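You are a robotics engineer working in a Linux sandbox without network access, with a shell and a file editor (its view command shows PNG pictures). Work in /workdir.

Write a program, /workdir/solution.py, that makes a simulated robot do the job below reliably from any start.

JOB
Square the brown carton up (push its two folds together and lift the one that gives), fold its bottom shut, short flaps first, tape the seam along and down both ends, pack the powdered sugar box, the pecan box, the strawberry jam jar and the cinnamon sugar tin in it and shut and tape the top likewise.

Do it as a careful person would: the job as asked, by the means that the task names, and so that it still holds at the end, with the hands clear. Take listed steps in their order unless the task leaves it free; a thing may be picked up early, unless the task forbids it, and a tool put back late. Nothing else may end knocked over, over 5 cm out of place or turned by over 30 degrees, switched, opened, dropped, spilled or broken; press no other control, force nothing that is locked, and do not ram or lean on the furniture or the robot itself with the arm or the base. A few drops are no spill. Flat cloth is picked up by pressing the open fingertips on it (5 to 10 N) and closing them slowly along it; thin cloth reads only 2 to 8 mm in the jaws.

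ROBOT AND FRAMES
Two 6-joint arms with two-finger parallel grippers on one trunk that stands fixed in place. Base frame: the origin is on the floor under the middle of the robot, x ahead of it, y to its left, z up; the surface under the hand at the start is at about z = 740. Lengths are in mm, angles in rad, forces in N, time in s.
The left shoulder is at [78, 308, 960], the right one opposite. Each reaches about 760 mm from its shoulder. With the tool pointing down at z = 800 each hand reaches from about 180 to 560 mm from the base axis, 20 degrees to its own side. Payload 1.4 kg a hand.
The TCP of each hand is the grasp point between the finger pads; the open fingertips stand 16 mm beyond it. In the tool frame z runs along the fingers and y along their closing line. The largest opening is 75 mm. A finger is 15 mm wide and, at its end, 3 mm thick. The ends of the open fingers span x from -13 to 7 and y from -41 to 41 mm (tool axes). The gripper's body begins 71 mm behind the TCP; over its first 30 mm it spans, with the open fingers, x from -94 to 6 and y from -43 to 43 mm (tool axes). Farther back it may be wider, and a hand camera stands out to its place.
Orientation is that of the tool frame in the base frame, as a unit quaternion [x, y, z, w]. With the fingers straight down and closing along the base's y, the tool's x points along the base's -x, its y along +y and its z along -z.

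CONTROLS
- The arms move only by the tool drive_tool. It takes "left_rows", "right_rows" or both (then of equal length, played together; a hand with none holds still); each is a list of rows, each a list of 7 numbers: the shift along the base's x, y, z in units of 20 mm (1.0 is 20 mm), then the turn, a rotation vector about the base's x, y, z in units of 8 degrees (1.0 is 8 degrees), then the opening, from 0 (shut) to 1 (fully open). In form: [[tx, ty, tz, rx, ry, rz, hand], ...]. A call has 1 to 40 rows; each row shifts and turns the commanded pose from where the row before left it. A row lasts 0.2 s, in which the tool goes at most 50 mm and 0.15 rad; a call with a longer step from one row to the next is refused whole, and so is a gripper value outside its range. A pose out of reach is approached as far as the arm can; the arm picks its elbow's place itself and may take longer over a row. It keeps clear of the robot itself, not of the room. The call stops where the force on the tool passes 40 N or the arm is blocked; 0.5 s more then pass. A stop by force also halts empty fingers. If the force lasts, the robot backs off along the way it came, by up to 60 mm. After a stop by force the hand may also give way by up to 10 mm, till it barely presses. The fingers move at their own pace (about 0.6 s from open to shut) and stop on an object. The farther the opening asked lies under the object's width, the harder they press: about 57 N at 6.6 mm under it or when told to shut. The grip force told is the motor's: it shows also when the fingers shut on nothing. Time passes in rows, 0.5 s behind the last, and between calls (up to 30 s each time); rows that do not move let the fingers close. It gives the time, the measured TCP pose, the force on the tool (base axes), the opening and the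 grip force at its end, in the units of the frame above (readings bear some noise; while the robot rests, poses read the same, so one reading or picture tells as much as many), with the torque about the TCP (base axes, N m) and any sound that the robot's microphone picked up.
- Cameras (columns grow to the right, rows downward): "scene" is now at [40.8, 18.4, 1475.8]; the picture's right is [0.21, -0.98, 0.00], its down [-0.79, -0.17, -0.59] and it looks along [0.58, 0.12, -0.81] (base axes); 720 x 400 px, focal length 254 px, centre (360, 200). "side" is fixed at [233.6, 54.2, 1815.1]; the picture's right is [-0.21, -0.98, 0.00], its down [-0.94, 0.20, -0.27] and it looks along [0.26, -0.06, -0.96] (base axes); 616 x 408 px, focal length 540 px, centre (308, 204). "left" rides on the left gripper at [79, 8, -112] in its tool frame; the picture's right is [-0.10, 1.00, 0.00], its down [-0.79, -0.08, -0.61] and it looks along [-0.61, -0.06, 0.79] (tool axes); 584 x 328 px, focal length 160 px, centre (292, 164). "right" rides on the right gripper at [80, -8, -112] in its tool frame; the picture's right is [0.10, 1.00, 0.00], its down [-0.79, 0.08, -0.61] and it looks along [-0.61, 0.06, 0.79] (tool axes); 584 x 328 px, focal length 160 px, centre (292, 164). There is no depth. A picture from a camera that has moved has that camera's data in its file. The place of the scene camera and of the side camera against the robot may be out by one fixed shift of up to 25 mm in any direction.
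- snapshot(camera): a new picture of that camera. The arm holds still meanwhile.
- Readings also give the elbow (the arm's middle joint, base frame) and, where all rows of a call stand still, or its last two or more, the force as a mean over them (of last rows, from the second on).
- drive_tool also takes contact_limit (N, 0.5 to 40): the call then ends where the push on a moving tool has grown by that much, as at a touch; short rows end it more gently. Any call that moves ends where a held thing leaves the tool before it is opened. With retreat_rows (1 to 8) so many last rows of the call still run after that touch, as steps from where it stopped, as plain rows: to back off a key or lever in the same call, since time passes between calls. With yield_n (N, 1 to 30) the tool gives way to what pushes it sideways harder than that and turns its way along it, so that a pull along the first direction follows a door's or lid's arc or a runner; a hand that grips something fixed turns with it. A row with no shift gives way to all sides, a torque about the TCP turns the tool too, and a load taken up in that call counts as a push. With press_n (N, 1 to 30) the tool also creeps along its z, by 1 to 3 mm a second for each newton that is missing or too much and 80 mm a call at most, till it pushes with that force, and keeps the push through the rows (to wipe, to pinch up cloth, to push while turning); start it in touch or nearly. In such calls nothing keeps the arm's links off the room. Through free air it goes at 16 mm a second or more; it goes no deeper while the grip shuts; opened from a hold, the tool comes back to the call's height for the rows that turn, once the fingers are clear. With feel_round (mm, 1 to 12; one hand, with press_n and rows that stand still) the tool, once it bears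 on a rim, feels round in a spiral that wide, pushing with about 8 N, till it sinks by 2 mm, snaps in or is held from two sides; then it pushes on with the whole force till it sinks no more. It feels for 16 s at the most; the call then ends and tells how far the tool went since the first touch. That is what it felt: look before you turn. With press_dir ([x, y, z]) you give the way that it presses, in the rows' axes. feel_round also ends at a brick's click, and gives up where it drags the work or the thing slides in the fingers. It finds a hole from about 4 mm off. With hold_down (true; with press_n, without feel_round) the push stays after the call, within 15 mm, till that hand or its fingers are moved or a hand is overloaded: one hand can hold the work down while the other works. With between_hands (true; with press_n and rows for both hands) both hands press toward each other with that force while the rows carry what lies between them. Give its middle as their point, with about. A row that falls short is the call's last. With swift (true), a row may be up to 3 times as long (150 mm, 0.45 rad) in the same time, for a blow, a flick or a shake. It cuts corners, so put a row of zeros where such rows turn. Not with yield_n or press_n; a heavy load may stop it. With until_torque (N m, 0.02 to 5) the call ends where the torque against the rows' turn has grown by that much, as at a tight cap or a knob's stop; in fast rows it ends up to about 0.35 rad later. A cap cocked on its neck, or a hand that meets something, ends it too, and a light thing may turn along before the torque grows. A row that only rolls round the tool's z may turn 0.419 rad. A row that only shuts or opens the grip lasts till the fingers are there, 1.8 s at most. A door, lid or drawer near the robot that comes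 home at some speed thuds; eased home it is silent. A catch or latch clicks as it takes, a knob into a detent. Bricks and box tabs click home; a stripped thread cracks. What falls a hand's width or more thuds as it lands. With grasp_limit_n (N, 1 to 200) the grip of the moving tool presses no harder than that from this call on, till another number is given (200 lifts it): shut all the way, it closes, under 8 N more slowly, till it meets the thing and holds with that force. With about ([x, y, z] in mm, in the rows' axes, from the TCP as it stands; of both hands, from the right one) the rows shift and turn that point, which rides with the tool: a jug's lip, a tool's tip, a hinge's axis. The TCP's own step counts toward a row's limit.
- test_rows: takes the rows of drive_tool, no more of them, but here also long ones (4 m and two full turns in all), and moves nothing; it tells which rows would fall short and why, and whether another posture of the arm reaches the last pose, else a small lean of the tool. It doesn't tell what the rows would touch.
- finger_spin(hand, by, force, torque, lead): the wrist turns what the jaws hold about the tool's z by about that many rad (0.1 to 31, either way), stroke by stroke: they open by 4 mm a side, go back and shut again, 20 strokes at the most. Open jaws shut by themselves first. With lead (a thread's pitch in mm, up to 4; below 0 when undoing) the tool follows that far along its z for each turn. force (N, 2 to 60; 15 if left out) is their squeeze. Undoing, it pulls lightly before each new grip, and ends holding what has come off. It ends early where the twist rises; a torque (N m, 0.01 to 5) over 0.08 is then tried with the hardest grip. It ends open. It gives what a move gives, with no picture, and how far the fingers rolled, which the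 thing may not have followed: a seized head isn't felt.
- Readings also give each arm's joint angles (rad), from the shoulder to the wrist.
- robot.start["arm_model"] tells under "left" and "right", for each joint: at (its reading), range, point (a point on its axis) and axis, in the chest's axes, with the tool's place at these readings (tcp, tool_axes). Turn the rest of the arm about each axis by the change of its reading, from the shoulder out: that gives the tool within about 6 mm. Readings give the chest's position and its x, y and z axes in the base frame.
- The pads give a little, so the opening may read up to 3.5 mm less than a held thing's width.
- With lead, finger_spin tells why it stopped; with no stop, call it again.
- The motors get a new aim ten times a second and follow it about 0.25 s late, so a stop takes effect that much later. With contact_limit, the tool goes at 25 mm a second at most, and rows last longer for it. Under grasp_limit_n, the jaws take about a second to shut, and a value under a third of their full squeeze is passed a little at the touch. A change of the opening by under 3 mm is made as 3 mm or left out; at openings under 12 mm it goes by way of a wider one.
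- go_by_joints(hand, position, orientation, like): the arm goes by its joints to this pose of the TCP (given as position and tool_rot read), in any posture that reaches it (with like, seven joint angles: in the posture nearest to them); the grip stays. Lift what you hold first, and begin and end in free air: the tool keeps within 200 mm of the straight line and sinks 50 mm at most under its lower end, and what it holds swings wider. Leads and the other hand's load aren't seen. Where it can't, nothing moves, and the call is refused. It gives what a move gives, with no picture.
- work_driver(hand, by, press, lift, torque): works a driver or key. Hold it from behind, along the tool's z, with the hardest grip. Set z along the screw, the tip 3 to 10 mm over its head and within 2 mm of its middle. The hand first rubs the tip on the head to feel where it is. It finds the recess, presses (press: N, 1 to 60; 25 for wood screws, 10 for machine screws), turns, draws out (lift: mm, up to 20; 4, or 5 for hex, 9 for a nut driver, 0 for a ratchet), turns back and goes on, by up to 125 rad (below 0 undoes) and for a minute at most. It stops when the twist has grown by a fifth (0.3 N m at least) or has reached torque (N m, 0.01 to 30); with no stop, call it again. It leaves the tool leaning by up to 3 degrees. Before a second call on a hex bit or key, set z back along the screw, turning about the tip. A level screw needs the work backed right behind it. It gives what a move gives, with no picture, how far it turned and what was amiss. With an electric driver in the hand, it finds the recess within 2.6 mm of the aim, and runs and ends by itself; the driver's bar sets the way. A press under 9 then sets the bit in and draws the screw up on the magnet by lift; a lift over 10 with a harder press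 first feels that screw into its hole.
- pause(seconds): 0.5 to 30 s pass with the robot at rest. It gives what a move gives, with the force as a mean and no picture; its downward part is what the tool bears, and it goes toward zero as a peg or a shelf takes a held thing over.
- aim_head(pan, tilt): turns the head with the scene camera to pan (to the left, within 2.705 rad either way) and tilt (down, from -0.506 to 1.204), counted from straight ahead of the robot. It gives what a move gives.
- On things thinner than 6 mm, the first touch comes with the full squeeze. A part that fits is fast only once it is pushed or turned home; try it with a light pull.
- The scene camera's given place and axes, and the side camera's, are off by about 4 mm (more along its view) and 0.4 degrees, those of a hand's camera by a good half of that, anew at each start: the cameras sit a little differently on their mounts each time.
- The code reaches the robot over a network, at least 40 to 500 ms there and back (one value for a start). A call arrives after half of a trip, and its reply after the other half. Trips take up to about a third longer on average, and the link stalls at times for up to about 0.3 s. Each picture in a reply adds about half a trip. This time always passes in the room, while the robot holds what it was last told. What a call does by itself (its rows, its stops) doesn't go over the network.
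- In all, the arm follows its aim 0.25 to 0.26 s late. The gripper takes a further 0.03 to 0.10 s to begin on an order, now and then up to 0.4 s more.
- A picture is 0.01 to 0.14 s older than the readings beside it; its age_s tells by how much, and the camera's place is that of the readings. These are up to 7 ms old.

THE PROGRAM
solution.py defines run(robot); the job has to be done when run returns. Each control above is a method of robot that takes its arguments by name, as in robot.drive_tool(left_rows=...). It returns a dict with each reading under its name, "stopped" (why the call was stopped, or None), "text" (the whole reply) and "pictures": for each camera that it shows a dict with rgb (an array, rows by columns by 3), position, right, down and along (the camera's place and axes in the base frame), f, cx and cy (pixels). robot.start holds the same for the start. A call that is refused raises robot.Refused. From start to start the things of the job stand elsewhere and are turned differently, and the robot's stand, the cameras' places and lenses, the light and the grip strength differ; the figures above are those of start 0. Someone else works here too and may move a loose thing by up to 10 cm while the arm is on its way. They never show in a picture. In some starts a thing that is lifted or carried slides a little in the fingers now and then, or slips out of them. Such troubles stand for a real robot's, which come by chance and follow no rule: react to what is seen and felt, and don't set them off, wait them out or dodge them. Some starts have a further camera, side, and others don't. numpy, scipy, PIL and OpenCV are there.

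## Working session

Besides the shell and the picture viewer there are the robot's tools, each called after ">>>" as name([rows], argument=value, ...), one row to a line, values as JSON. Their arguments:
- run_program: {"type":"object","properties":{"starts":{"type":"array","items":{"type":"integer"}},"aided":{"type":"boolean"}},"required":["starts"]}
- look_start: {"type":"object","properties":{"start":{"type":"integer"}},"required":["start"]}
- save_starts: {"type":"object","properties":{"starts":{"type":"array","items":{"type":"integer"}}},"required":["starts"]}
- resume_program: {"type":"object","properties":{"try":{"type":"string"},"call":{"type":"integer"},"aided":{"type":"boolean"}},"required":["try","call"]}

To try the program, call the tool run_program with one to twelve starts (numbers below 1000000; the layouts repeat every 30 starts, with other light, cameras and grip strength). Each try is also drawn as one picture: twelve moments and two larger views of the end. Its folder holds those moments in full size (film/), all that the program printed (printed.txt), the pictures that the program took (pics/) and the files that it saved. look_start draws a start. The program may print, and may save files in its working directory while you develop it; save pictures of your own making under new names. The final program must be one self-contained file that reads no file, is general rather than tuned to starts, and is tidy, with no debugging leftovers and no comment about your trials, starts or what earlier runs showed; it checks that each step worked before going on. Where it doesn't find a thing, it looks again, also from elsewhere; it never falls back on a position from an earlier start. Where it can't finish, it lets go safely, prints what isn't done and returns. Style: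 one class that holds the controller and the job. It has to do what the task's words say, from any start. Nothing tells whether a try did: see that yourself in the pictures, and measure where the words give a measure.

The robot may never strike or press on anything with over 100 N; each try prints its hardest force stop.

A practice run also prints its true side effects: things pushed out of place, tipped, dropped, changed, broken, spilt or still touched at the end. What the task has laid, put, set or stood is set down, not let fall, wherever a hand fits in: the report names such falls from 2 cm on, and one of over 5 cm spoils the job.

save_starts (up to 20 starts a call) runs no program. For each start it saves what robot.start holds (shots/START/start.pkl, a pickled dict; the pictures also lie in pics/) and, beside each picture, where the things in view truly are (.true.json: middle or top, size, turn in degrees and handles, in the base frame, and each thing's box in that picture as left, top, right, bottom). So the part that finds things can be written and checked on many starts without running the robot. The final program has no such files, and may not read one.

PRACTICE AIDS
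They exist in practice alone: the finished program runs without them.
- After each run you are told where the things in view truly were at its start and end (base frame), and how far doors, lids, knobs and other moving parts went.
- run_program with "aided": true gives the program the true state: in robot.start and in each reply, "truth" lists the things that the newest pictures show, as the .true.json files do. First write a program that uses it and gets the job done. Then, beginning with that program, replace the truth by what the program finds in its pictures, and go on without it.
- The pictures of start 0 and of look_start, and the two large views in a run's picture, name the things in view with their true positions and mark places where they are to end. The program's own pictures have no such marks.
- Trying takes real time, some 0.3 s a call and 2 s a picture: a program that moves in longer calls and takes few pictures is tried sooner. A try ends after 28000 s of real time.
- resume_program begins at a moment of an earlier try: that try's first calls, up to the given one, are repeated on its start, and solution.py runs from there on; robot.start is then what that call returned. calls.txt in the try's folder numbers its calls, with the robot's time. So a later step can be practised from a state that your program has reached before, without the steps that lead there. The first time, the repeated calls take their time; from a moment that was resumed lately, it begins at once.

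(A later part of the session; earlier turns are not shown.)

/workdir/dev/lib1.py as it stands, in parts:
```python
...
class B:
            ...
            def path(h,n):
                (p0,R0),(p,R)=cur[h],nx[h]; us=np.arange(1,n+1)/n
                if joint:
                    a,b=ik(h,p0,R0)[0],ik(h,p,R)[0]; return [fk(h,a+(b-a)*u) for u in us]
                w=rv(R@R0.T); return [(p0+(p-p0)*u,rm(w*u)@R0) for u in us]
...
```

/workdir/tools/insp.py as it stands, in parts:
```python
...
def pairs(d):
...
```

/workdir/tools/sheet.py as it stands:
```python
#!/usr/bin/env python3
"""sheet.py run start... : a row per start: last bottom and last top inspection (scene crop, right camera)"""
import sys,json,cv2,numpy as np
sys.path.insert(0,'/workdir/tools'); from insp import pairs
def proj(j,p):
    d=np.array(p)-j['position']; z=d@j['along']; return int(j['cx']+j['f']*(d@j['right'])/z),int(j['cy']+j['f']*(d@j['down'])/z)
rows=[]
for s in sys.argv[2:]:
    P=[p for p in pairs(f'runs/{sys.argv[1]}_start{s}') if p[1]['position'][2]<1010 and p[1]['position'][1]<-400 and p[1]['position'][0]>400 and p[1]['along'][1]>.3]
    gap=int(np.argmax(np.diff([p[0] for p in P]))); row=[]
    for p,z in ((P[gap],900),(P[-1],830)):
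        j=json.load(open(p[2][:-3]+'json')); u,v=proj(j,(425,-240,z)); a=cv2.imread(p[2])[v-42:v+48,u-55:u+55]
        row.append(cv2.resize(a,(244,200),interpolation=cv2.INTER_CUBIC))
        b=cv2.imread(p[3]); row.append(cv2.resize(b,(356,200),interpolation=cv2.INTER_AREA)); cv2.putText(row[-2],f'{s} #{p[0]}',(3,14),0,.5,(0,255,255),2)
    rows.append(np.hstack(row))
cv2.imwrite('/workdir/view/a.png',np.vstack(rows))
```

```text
truly, parts that move: brown carton back bottom flap turns from 90 (shut) to 0 (open) degrees: 0 at the start, -3.6 to 90.4 on the way, 90 at the end; brown carton front bottom flap turns from 90 (shut) to 0 (open) degrees: 0 at the start, -1.5 to 90.4 on the way, 90 at the end; brown carton back wall turns from 90 (shut) to 0 (open) degrees: 178 at the start, 45 to 178 on the way, 90.9 at the end; brown carton left bottom flap turns from 90 (shut) to 0 (open) degrees: 0 at the start, -0.3 to 156.8 on the way, 89.7 at the end; brown carton left wall turns from 90 (shut) to 0 (open) degrees: 2 at the start, 2 to 135 on the way, 89.1 at the end; brown carton back top flap turns from 90 (shut) to 0 (open) degrees: 0 at the start, -5.4 to 90.4 on the way, 90 at the end; brown carton front top flap turns from 90 (shut) to 0 (open) degrees: 0 at the start, -2.6 to 90.4 on the way, 90 at the end; brown carton left top flap turns from 90 (shut) to 0 (open) degrees: 0 at the start, 0 to 149.8 on the way, 89.7 at the end
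Trouble with "pack the things": the cinnamon sugar tin has been moved
Trouble with "put the tape gun back": the tape gun is not where it was
The carton is packed, and taped at both ends.

start 1106: the program ran to its end; ended at 1876 s after 918 calls; force stops 0; side effects: none; picture: runs/127_start1106/film.png
truly, at the start (base frame, mm): brown carton middle [520.0, -248.0, 742.0], turned -122.0 degrees; powdered sugar box middle [588.0, 75.0, 762.0], turned 117.0 degrees; brown carton inside top [478.0, -221.0, 813.0], turned -122.0 degrees; pecan box middle [545.0, 161.0, 760.0], turned 117.0 degrees; strawberry jam jar middle [500.0, 31.0, 766.0], turned 117.0 degrees; cinnamon sugar tin middle [457.0, 117.0, 764.0], turned 117.0 degrees; brown carton back bottom flap middle [368.0, -318.0, 751.0], turned to 0.0 degrees (shut 90.0, open 0.0); brown carton front bottom flap middle [443.0, -199.0, 742.0], turned to 0.0 degrees (shut 90.0, open 0.0); brown carton left bottom flap middle [462.0, -176.0, 748.0], turned to 0.0 degrees (shut 90.0, open 0.0); brown carton back wall middle [446.0, -366.0, 751.0], turned to 178.0 degrees (shut 90.0, open 0.0); brown carton left wall middle [536.0, -222.0, 748.0], turned to 2.0 degrees (shut 90.0, open 0.0); yellow napkin middle [536.0, 449.0, 764.0], its own corners [[503.0, 479.0, 741.0], [524.0, 331.0, 745.0], [565.0, 475.0, 799.0], [544.0, 573.0, 729.0]], 22% lying open; brown carton back top flap middle [523.0, -415.0, 751.0], turned to 0.0 degrees (shut 90.0, open 0.0); brown carton front top flap middle [598.0, -297.0, 742.0], turned to 0.0 degrees (shut 90.0, open 0.0); brown carton left top flap middle [610.0, -269.0, 748.0], turned to 0.0 degrees (shut 90.0, open 0.0); toppings tray middle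 [523.0, 97.0, 746.0], turned 117.0 degrees
truly, at the end (base frame, mm): brown carton middle [496.0, -182.0, 797.0], turned -61.0 degrees; powdered sugar box middle [423.0, -278.0, 765.0], turned 24.0 degrees; brown carton inside top [433.0, -216.0, 748.0], turned -61.0 degrees; pecan box middle [376.0, -195.0, 763.0], turned -146.0 degrees; strawberry jam jar middle [468.0, -247.0, 769.0], turned 114.0 degrees; cinnamon sugar tin middle [429.0, -175.0, 767.0], turned -25.0 degrees; brown carton right top flap middle [465.0, -278.0, 849.0], turned to 89.7 degrees (shut 90.0, open 0.0); brown carton back top flap middle [404.0, -239.0, 853.0], turned to 89.9 degrees (shut 90.0, open 0.0); brown carton back wall middle [373.0, -256.0, 797.0], turned to 92.4 degrees (shut 90.0, open 0.0); brown carton right wall middle [484.0, -308.0, 797.0], turned to 87.6 degrees (shut 90.0, open 0.0); brown carton front top flap middle [465.0, -199.0, 853.0], turned to 90.0 degrees (shut 90.0, open 0.0); yellow napkin middle [536.0, 449.0, 764.0], its own corners [[503.0, 479.0, 741.0], [524.0, 331.0, 745.0], [565.0, 475.0, 799.0], [544.0, 573.0, 729.0]], 22% lying open; brown carton left top flap middle [404.0, -160.0, 849.0], turned to 89.7 degrees (shut 90.0, open 0.0); brown carton back bottom flap middle [404.0, -239.0, 742.0], turned to 90.0 degrees (shut 90.0, open 0.0); red tape gun middle [538.0, -568.0, 769.0], turned 7.0 degrees; brown carton left wall middle [386.0, -130.0, 797.0], turned to 87.6 degrees (shut 90.0, open 0.0)
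truly, parts that move: brown carton back bottom flap turns from 90 (shut) to 0 (open) degrees: 0 at the start, -2.7 to 90.4 on the way, 90 at the end; brown carton front bottom flap turns from 90 (shut) to 0 (open) degrees: 0 at the start, -1.8 to 90.4 on the way, 90 at the end; brown carton left bottom flap turns from 90 (shut) to 0 (open) degrees: 0 at the start, 0 to 156.2 on the way, 89.7 at the end; brown carton back wall turns from 90 (shut) to 0 (open) degrees: 178 at the start, 45 to 178 on the way, 92.4 at the end; brown carton left wall turns from 90 (shut) to 0 (open) degrees: 2 at the start, 2 to 135 on the way, 87.6 at the end; brown carton back top flap turns from 90 (shut) to 0 (open) degrees: 0 at the start, -1.3 to 90.3 on the way, 89.9 at the end; brown carton front top flap turns from 90 (shut) to 0 (open) degrees: 0 at the start, -1 to 90.4 on the way, 90 at the end; brown carton left top flap turns from 90 (shut) to 0 (open) degrees: 0 at the start, -0.6 to 146.2 on the way, 89.7 at the end
The carton is packed, and taped at both ends.

start 1109: the program ran to its end; ended at 1698 s after 938 calls; force stops 0; side effects: none; picture: runs/127_start1109/film.png
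truly, at the start (base frame, mm): brown carton middle [499.0, -149.0, 742.0], turned -74.0 degrees; powdered sugar box middle [430.0, 262.0, 762.0], turned -47.0 degrees; brown carton inside top [451.0, -163.0, 813.0], turned -74.0 degrees; pecan box middle [496.0, 192.0, 760.0], turned -47.0 degrees; strawberry jam jar middle [501.0, 329.0, 766.0], turned -47.0 degrees; cinnamon sugar tin middle [567.0, 260.0, 764.0], turned -47.0 degrees; brown carton left bottom flap middle [407.0, -145.0, 748.0], turned to 0.0 degrees (shut 90.0, open 0.0); brown carton front bottom flap middle [411.0, -175.0, 742.0], turned to 0.0 degrees (shut 90.0, open 0.0); brown carton left wall middle [491.0, -120.0, 748.0], turned to 2.0 degrees (shut 90.0, open 0.0); brown carton back bottom flap middle [451.0, -309.0, 751.0], turned to 0.0 degrees (shut 90.0, open 0.0); toppings tray middle [498.0, 260.0, 746.0], turned -47.0 degrees; yellow napkin middle [536.0, 649.0, 764.0], its own corners [[503.0, 679.0, 741.0], [524.0, 531.0, 745.0], [565.0, 675.0, 799.0], [544.0, 773.0, 729.0]], 22% lying open; brown carton left top flap middle [575.0, -96.0, 748.0], turned to 0.0 degrees (shut 90.0, open 0.0); brown carton front top flap middle [587.0, -124.0, 742.0], turned to 0.0 degrees (shut 90.0, open 0.0); brown carton back wall middle [538.0, -284.0, 751.0], turned to 178.0 degrees (shut 90.0, open 0.0)
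truly, at the end (base frame, mm): brown carton middle [486.0, -187.0, 797.0], turned -55.0 degrees; powdered sugar box middle [423.0, -286.0, 765.0], turned -147.0 degrees; brown carton inside top [427.0, -228.0, 748.0], turned -55.0 degrees; pecan box middle [369.0, -209.0, 763.0], turned 35.0 degrees; strawberry jam jar middle [463.0, -252.0, 769.0], turned -45.0 degrees; cinnamon sugar tin middle [416.0, -182.0, 767.0], turned 136.0 degrees; brown carton back top flap middle [395.0, -244.0, 853.0], turned to 89.9 degrees (shut 90.0, open 0.0); brown carton right top flap middle [465.0, -279.0, 849.0], turned to 89.8 degrees (shut 90.0, open 0.0); brown carton back wall middle [365.0, -265.0, 797.0], turned to 88.0 degrees (shut 90.0, open 0.0); brown carton right wall middle [484.0, -309.0, 797.0], turned to 92.0 degrees (shut 90.0, open 0.0); brown carton front top flap middle [457.0, -207.0, 853.0], turned to 90.1 degrees (shut 90.0, open 0.0); brown carton left top flap middle [387.0, -172.0, 849.0], turned to 89.8 degrees (shut 90.0, open 0.0); brown carton back bottom flap middle [395.0, -244.0, 742.0], turned to 90.0 degrees (shut 90.0, open 0.0); red tape gun middle [547.0, -476.0, 769.0], turned 28.0 degrees; brown carton left wall middle [367.0, -142.0, 797.0], turned to 92.0 degrees (shut 90.0, open 0.0); toppings tray middle [498.0, 260.0, 746.0], turned -46.0 degrees
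truly, parts that move: brown carton left bottom flap turns from 90 (shut) to 0 (open) degrees: 0 at the start, 0 to 156.9 on the way, 89.7 at the end; brown carton front bottom flap turns from 90 (shut) to 0 (open) degrees: 0 at the start, -0.9 to 90.4 on the way, 90 at the end; brown carton left wall turns from 90 (shut) to 0 (open) degrees: 2 at the start, 2 to 135 on the way, 92 at the end; brown carton back bottom flap turns from 90 (shut) to 0 (open) degrees: 0 at the start, -3.4 to 90.4 on the way, 90 at the end; brown carton left top flap turns from 90 (shut) to 0 (open) degrees: 0 at the start, -0.4 to 149.9 on the way, 89.8 at the end; brown carton front top flap turns from 90 (shut) to 0 (open) degrees: 0 at the start, -2.7 to 90.4 on the way, 90.1 at the end; brown carton back wall turns from 90 (shut) to 0 (open) degrees: 178 at the start, 45 to 178 on the way, 88 at the end; brown carton back top flap turns from 90 (shut) to 0 (open) degrees: 0 at the start, -3.8 to 90.4 on the way, 89.9 at the end
Trouble with "pack the things": the pecan box has been moved
The carton is packed, and taped at both ends.
```

```bash
cd /workdir; python3 tools/sheet.py 127 1082 1085 1088 1091 1094; cp view/a.png view/s127a.png; python3 tools/sheet.py 127 1097 1100 1103 1106 1109; cp view/a.png view/s127b.png; cmp solution.py solution_126.py && echo same; grep -n -i "start [0-9]\|trial\|debug\|truth\|earlier run\|pickle\|imwrite\|imread\|[^_]open(" solution.py; grep -n "^class \|^import \|^from " solution.py; grep -c "" solution.py; grep -n "print(" solution.py
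```

```text
same
6:import math
7:import re
8:from functools import reduce
9:from itertools import product
10:from types import SimpleNamespace as Record
12:import cv2
13:import numpy as np
14:from scipy.linalg import block_diag
15:from scipy.ndimage import map_coordinates
16:from scipy.spatial.transform import Rotation
19:class Trouble(Exception):
233:class Packer:
2294
2238:                print('While backing off:', trouble)
2265:            print(f'Trouble with "{name}": {trouble}')
2276:        print('Not done:', '; '.join(undone))
2290:        print('The carton is packed, and taped at both ends.')
```

View /workdir/view/s127a.png

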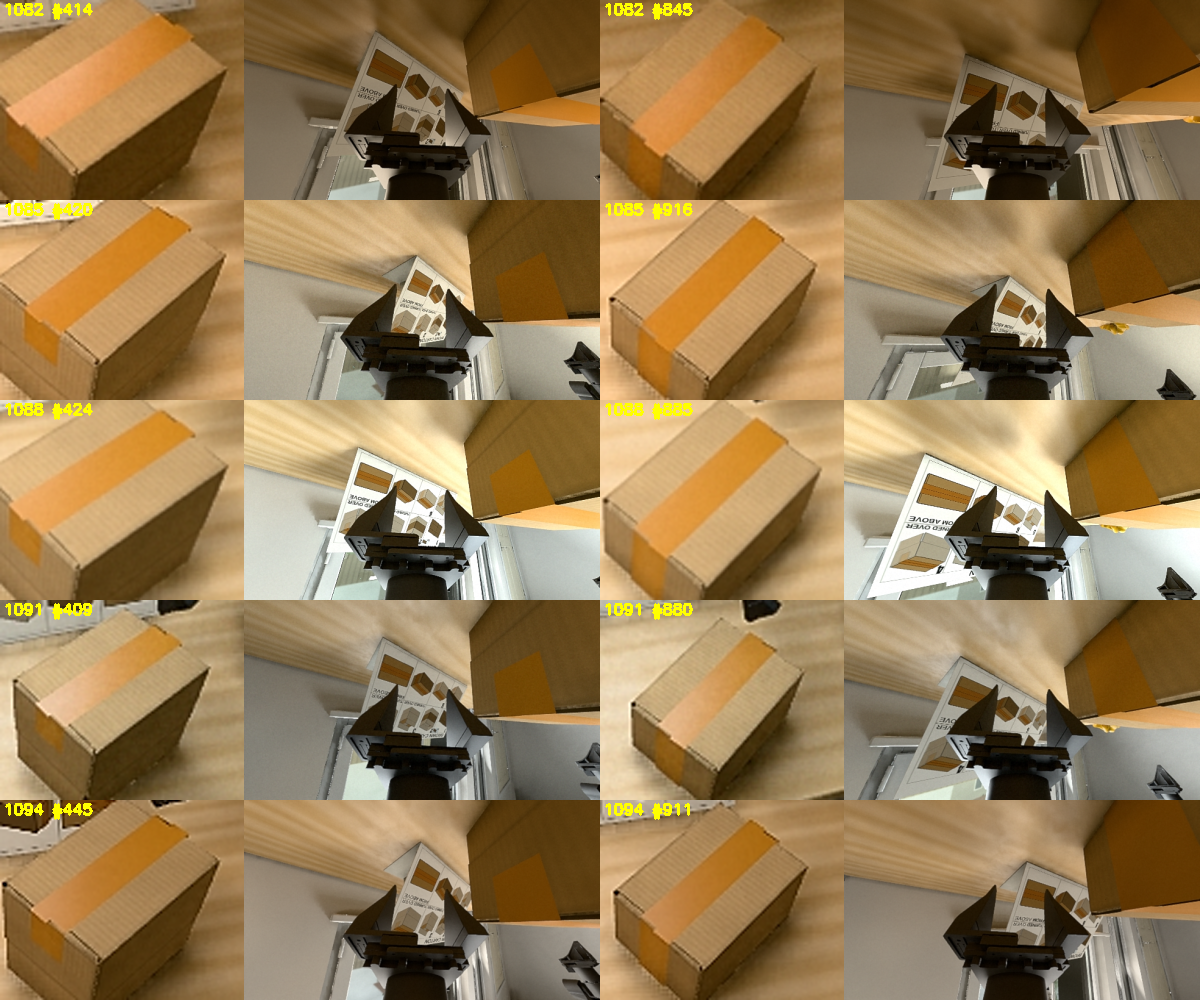

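View /workdir/view/s127b.png

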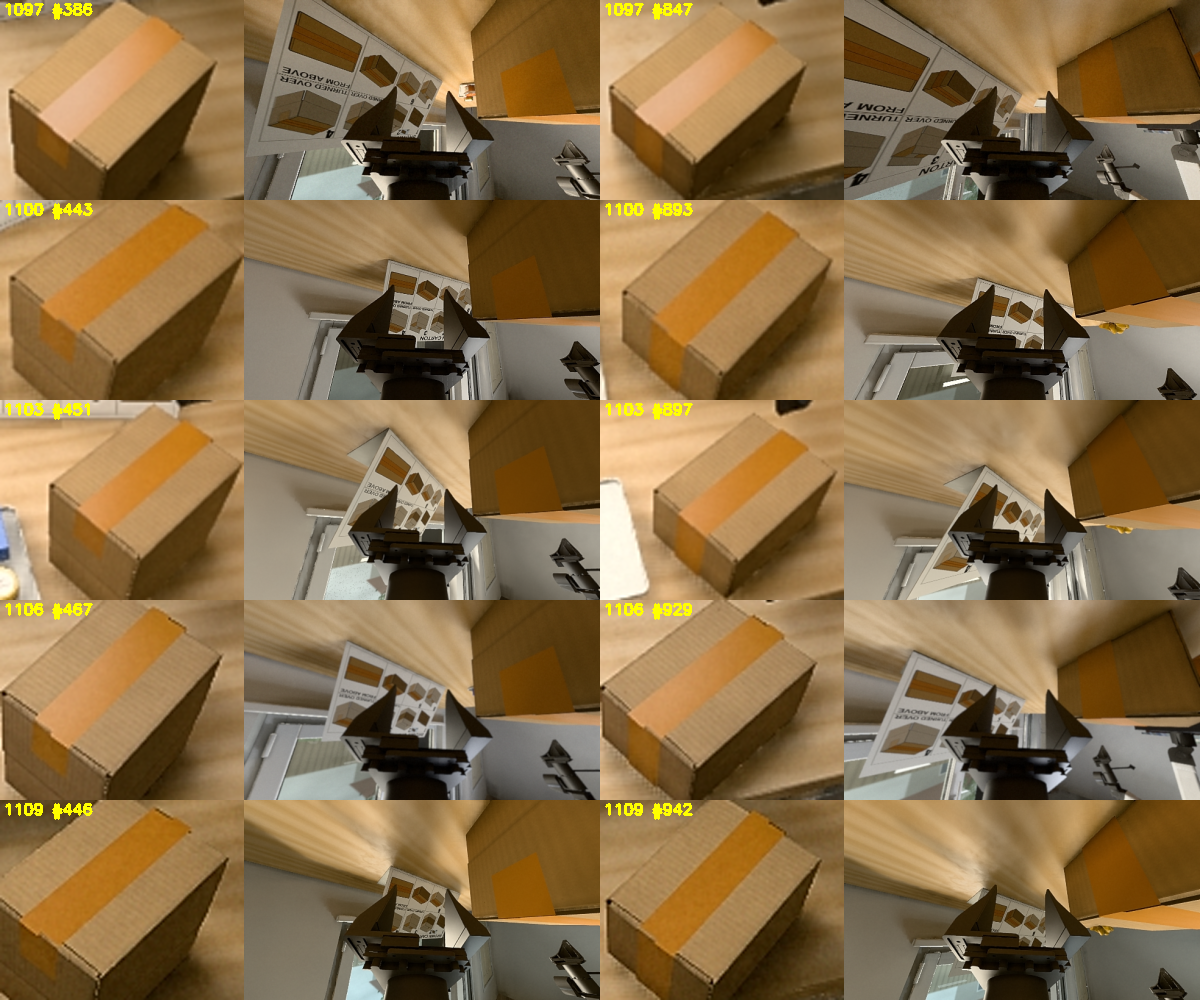

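```bash
cd /workdir; python3 - <<'E'
import sys,cv2,numpy as np
sys.path.insert(0,'/workdir/tools'); from insp import pairs
T=[]
for run,s in ((127,1094),(127,1082),(126,1063),(126,1066),(126,1075),(126,1078)):
    P=[p for p in pairs(f'runs/{run}_start{s}') if p[1]['position'][2]<1010 and p[1]['position'][1]<-400 and p[1]['position'][0]>400 and p[1]['along'][1]>.3]
    a=cv2.imread(P[-1][3])[:230,340:]; a=(255*(a/255.)**.6).astype('uint8'); a=cv2.resize(a,(400,376),interpolation=cv2.INTER_CUBIC)
    cv2.putText(a,str(s),(3,18),0,.6,(0,255,255),2); T.append(a)
cv2.imwrite('view/far_walls.png',np.vstack([np.hstack(T[:3]),np.hstack(T[3:])]))
E
cat runs/12[67]_start*/printed.txt | grep -c "left the tool"; grep -l "left the tool" runs/12[67]_start*/printed.txt | wc -l; cat runs/12[67]_start*/printed.txt | grep -c "moved\|not where"; grep -l "moved\|not where" runs/12[67]_start*/printed.txt | wc -l; cat runs/12[67]_start*/printed.txt | grep -v "left the tool\|moved\|not where" | sort | uniq -c
```

```text
7
5
7
6
     20 The carton is packed, and taped at both ends.
```

View /workdir/view/far_walls.png

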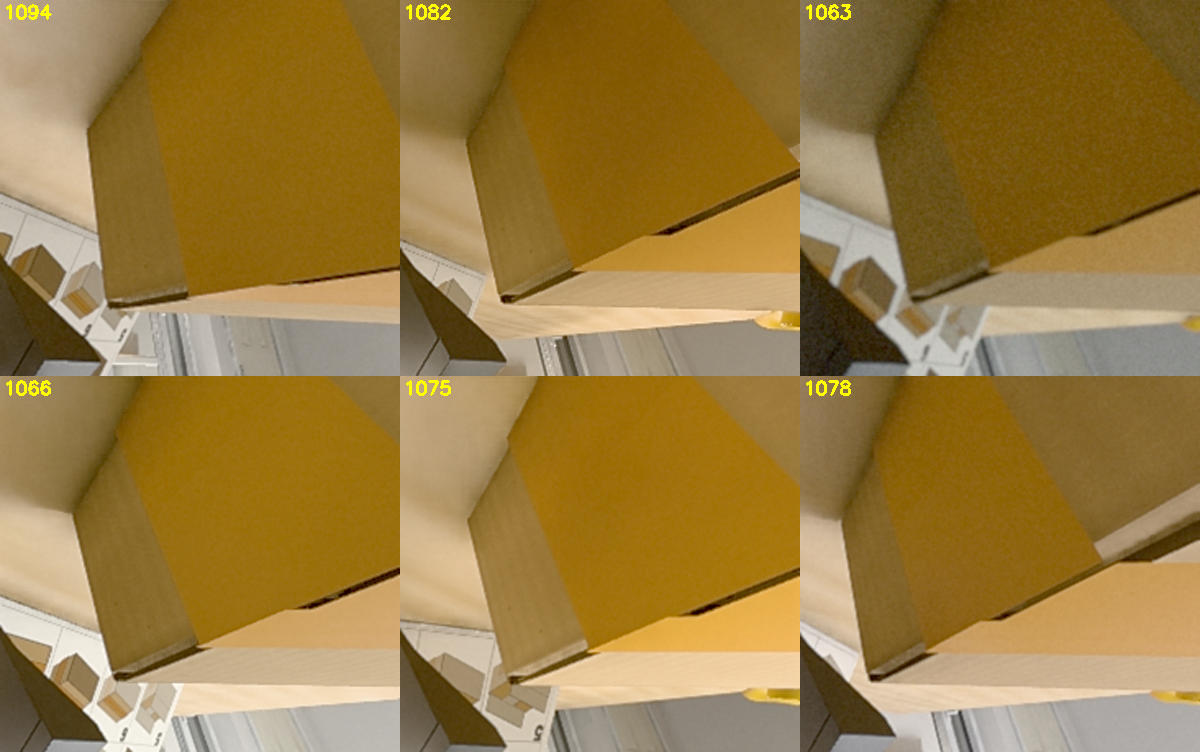

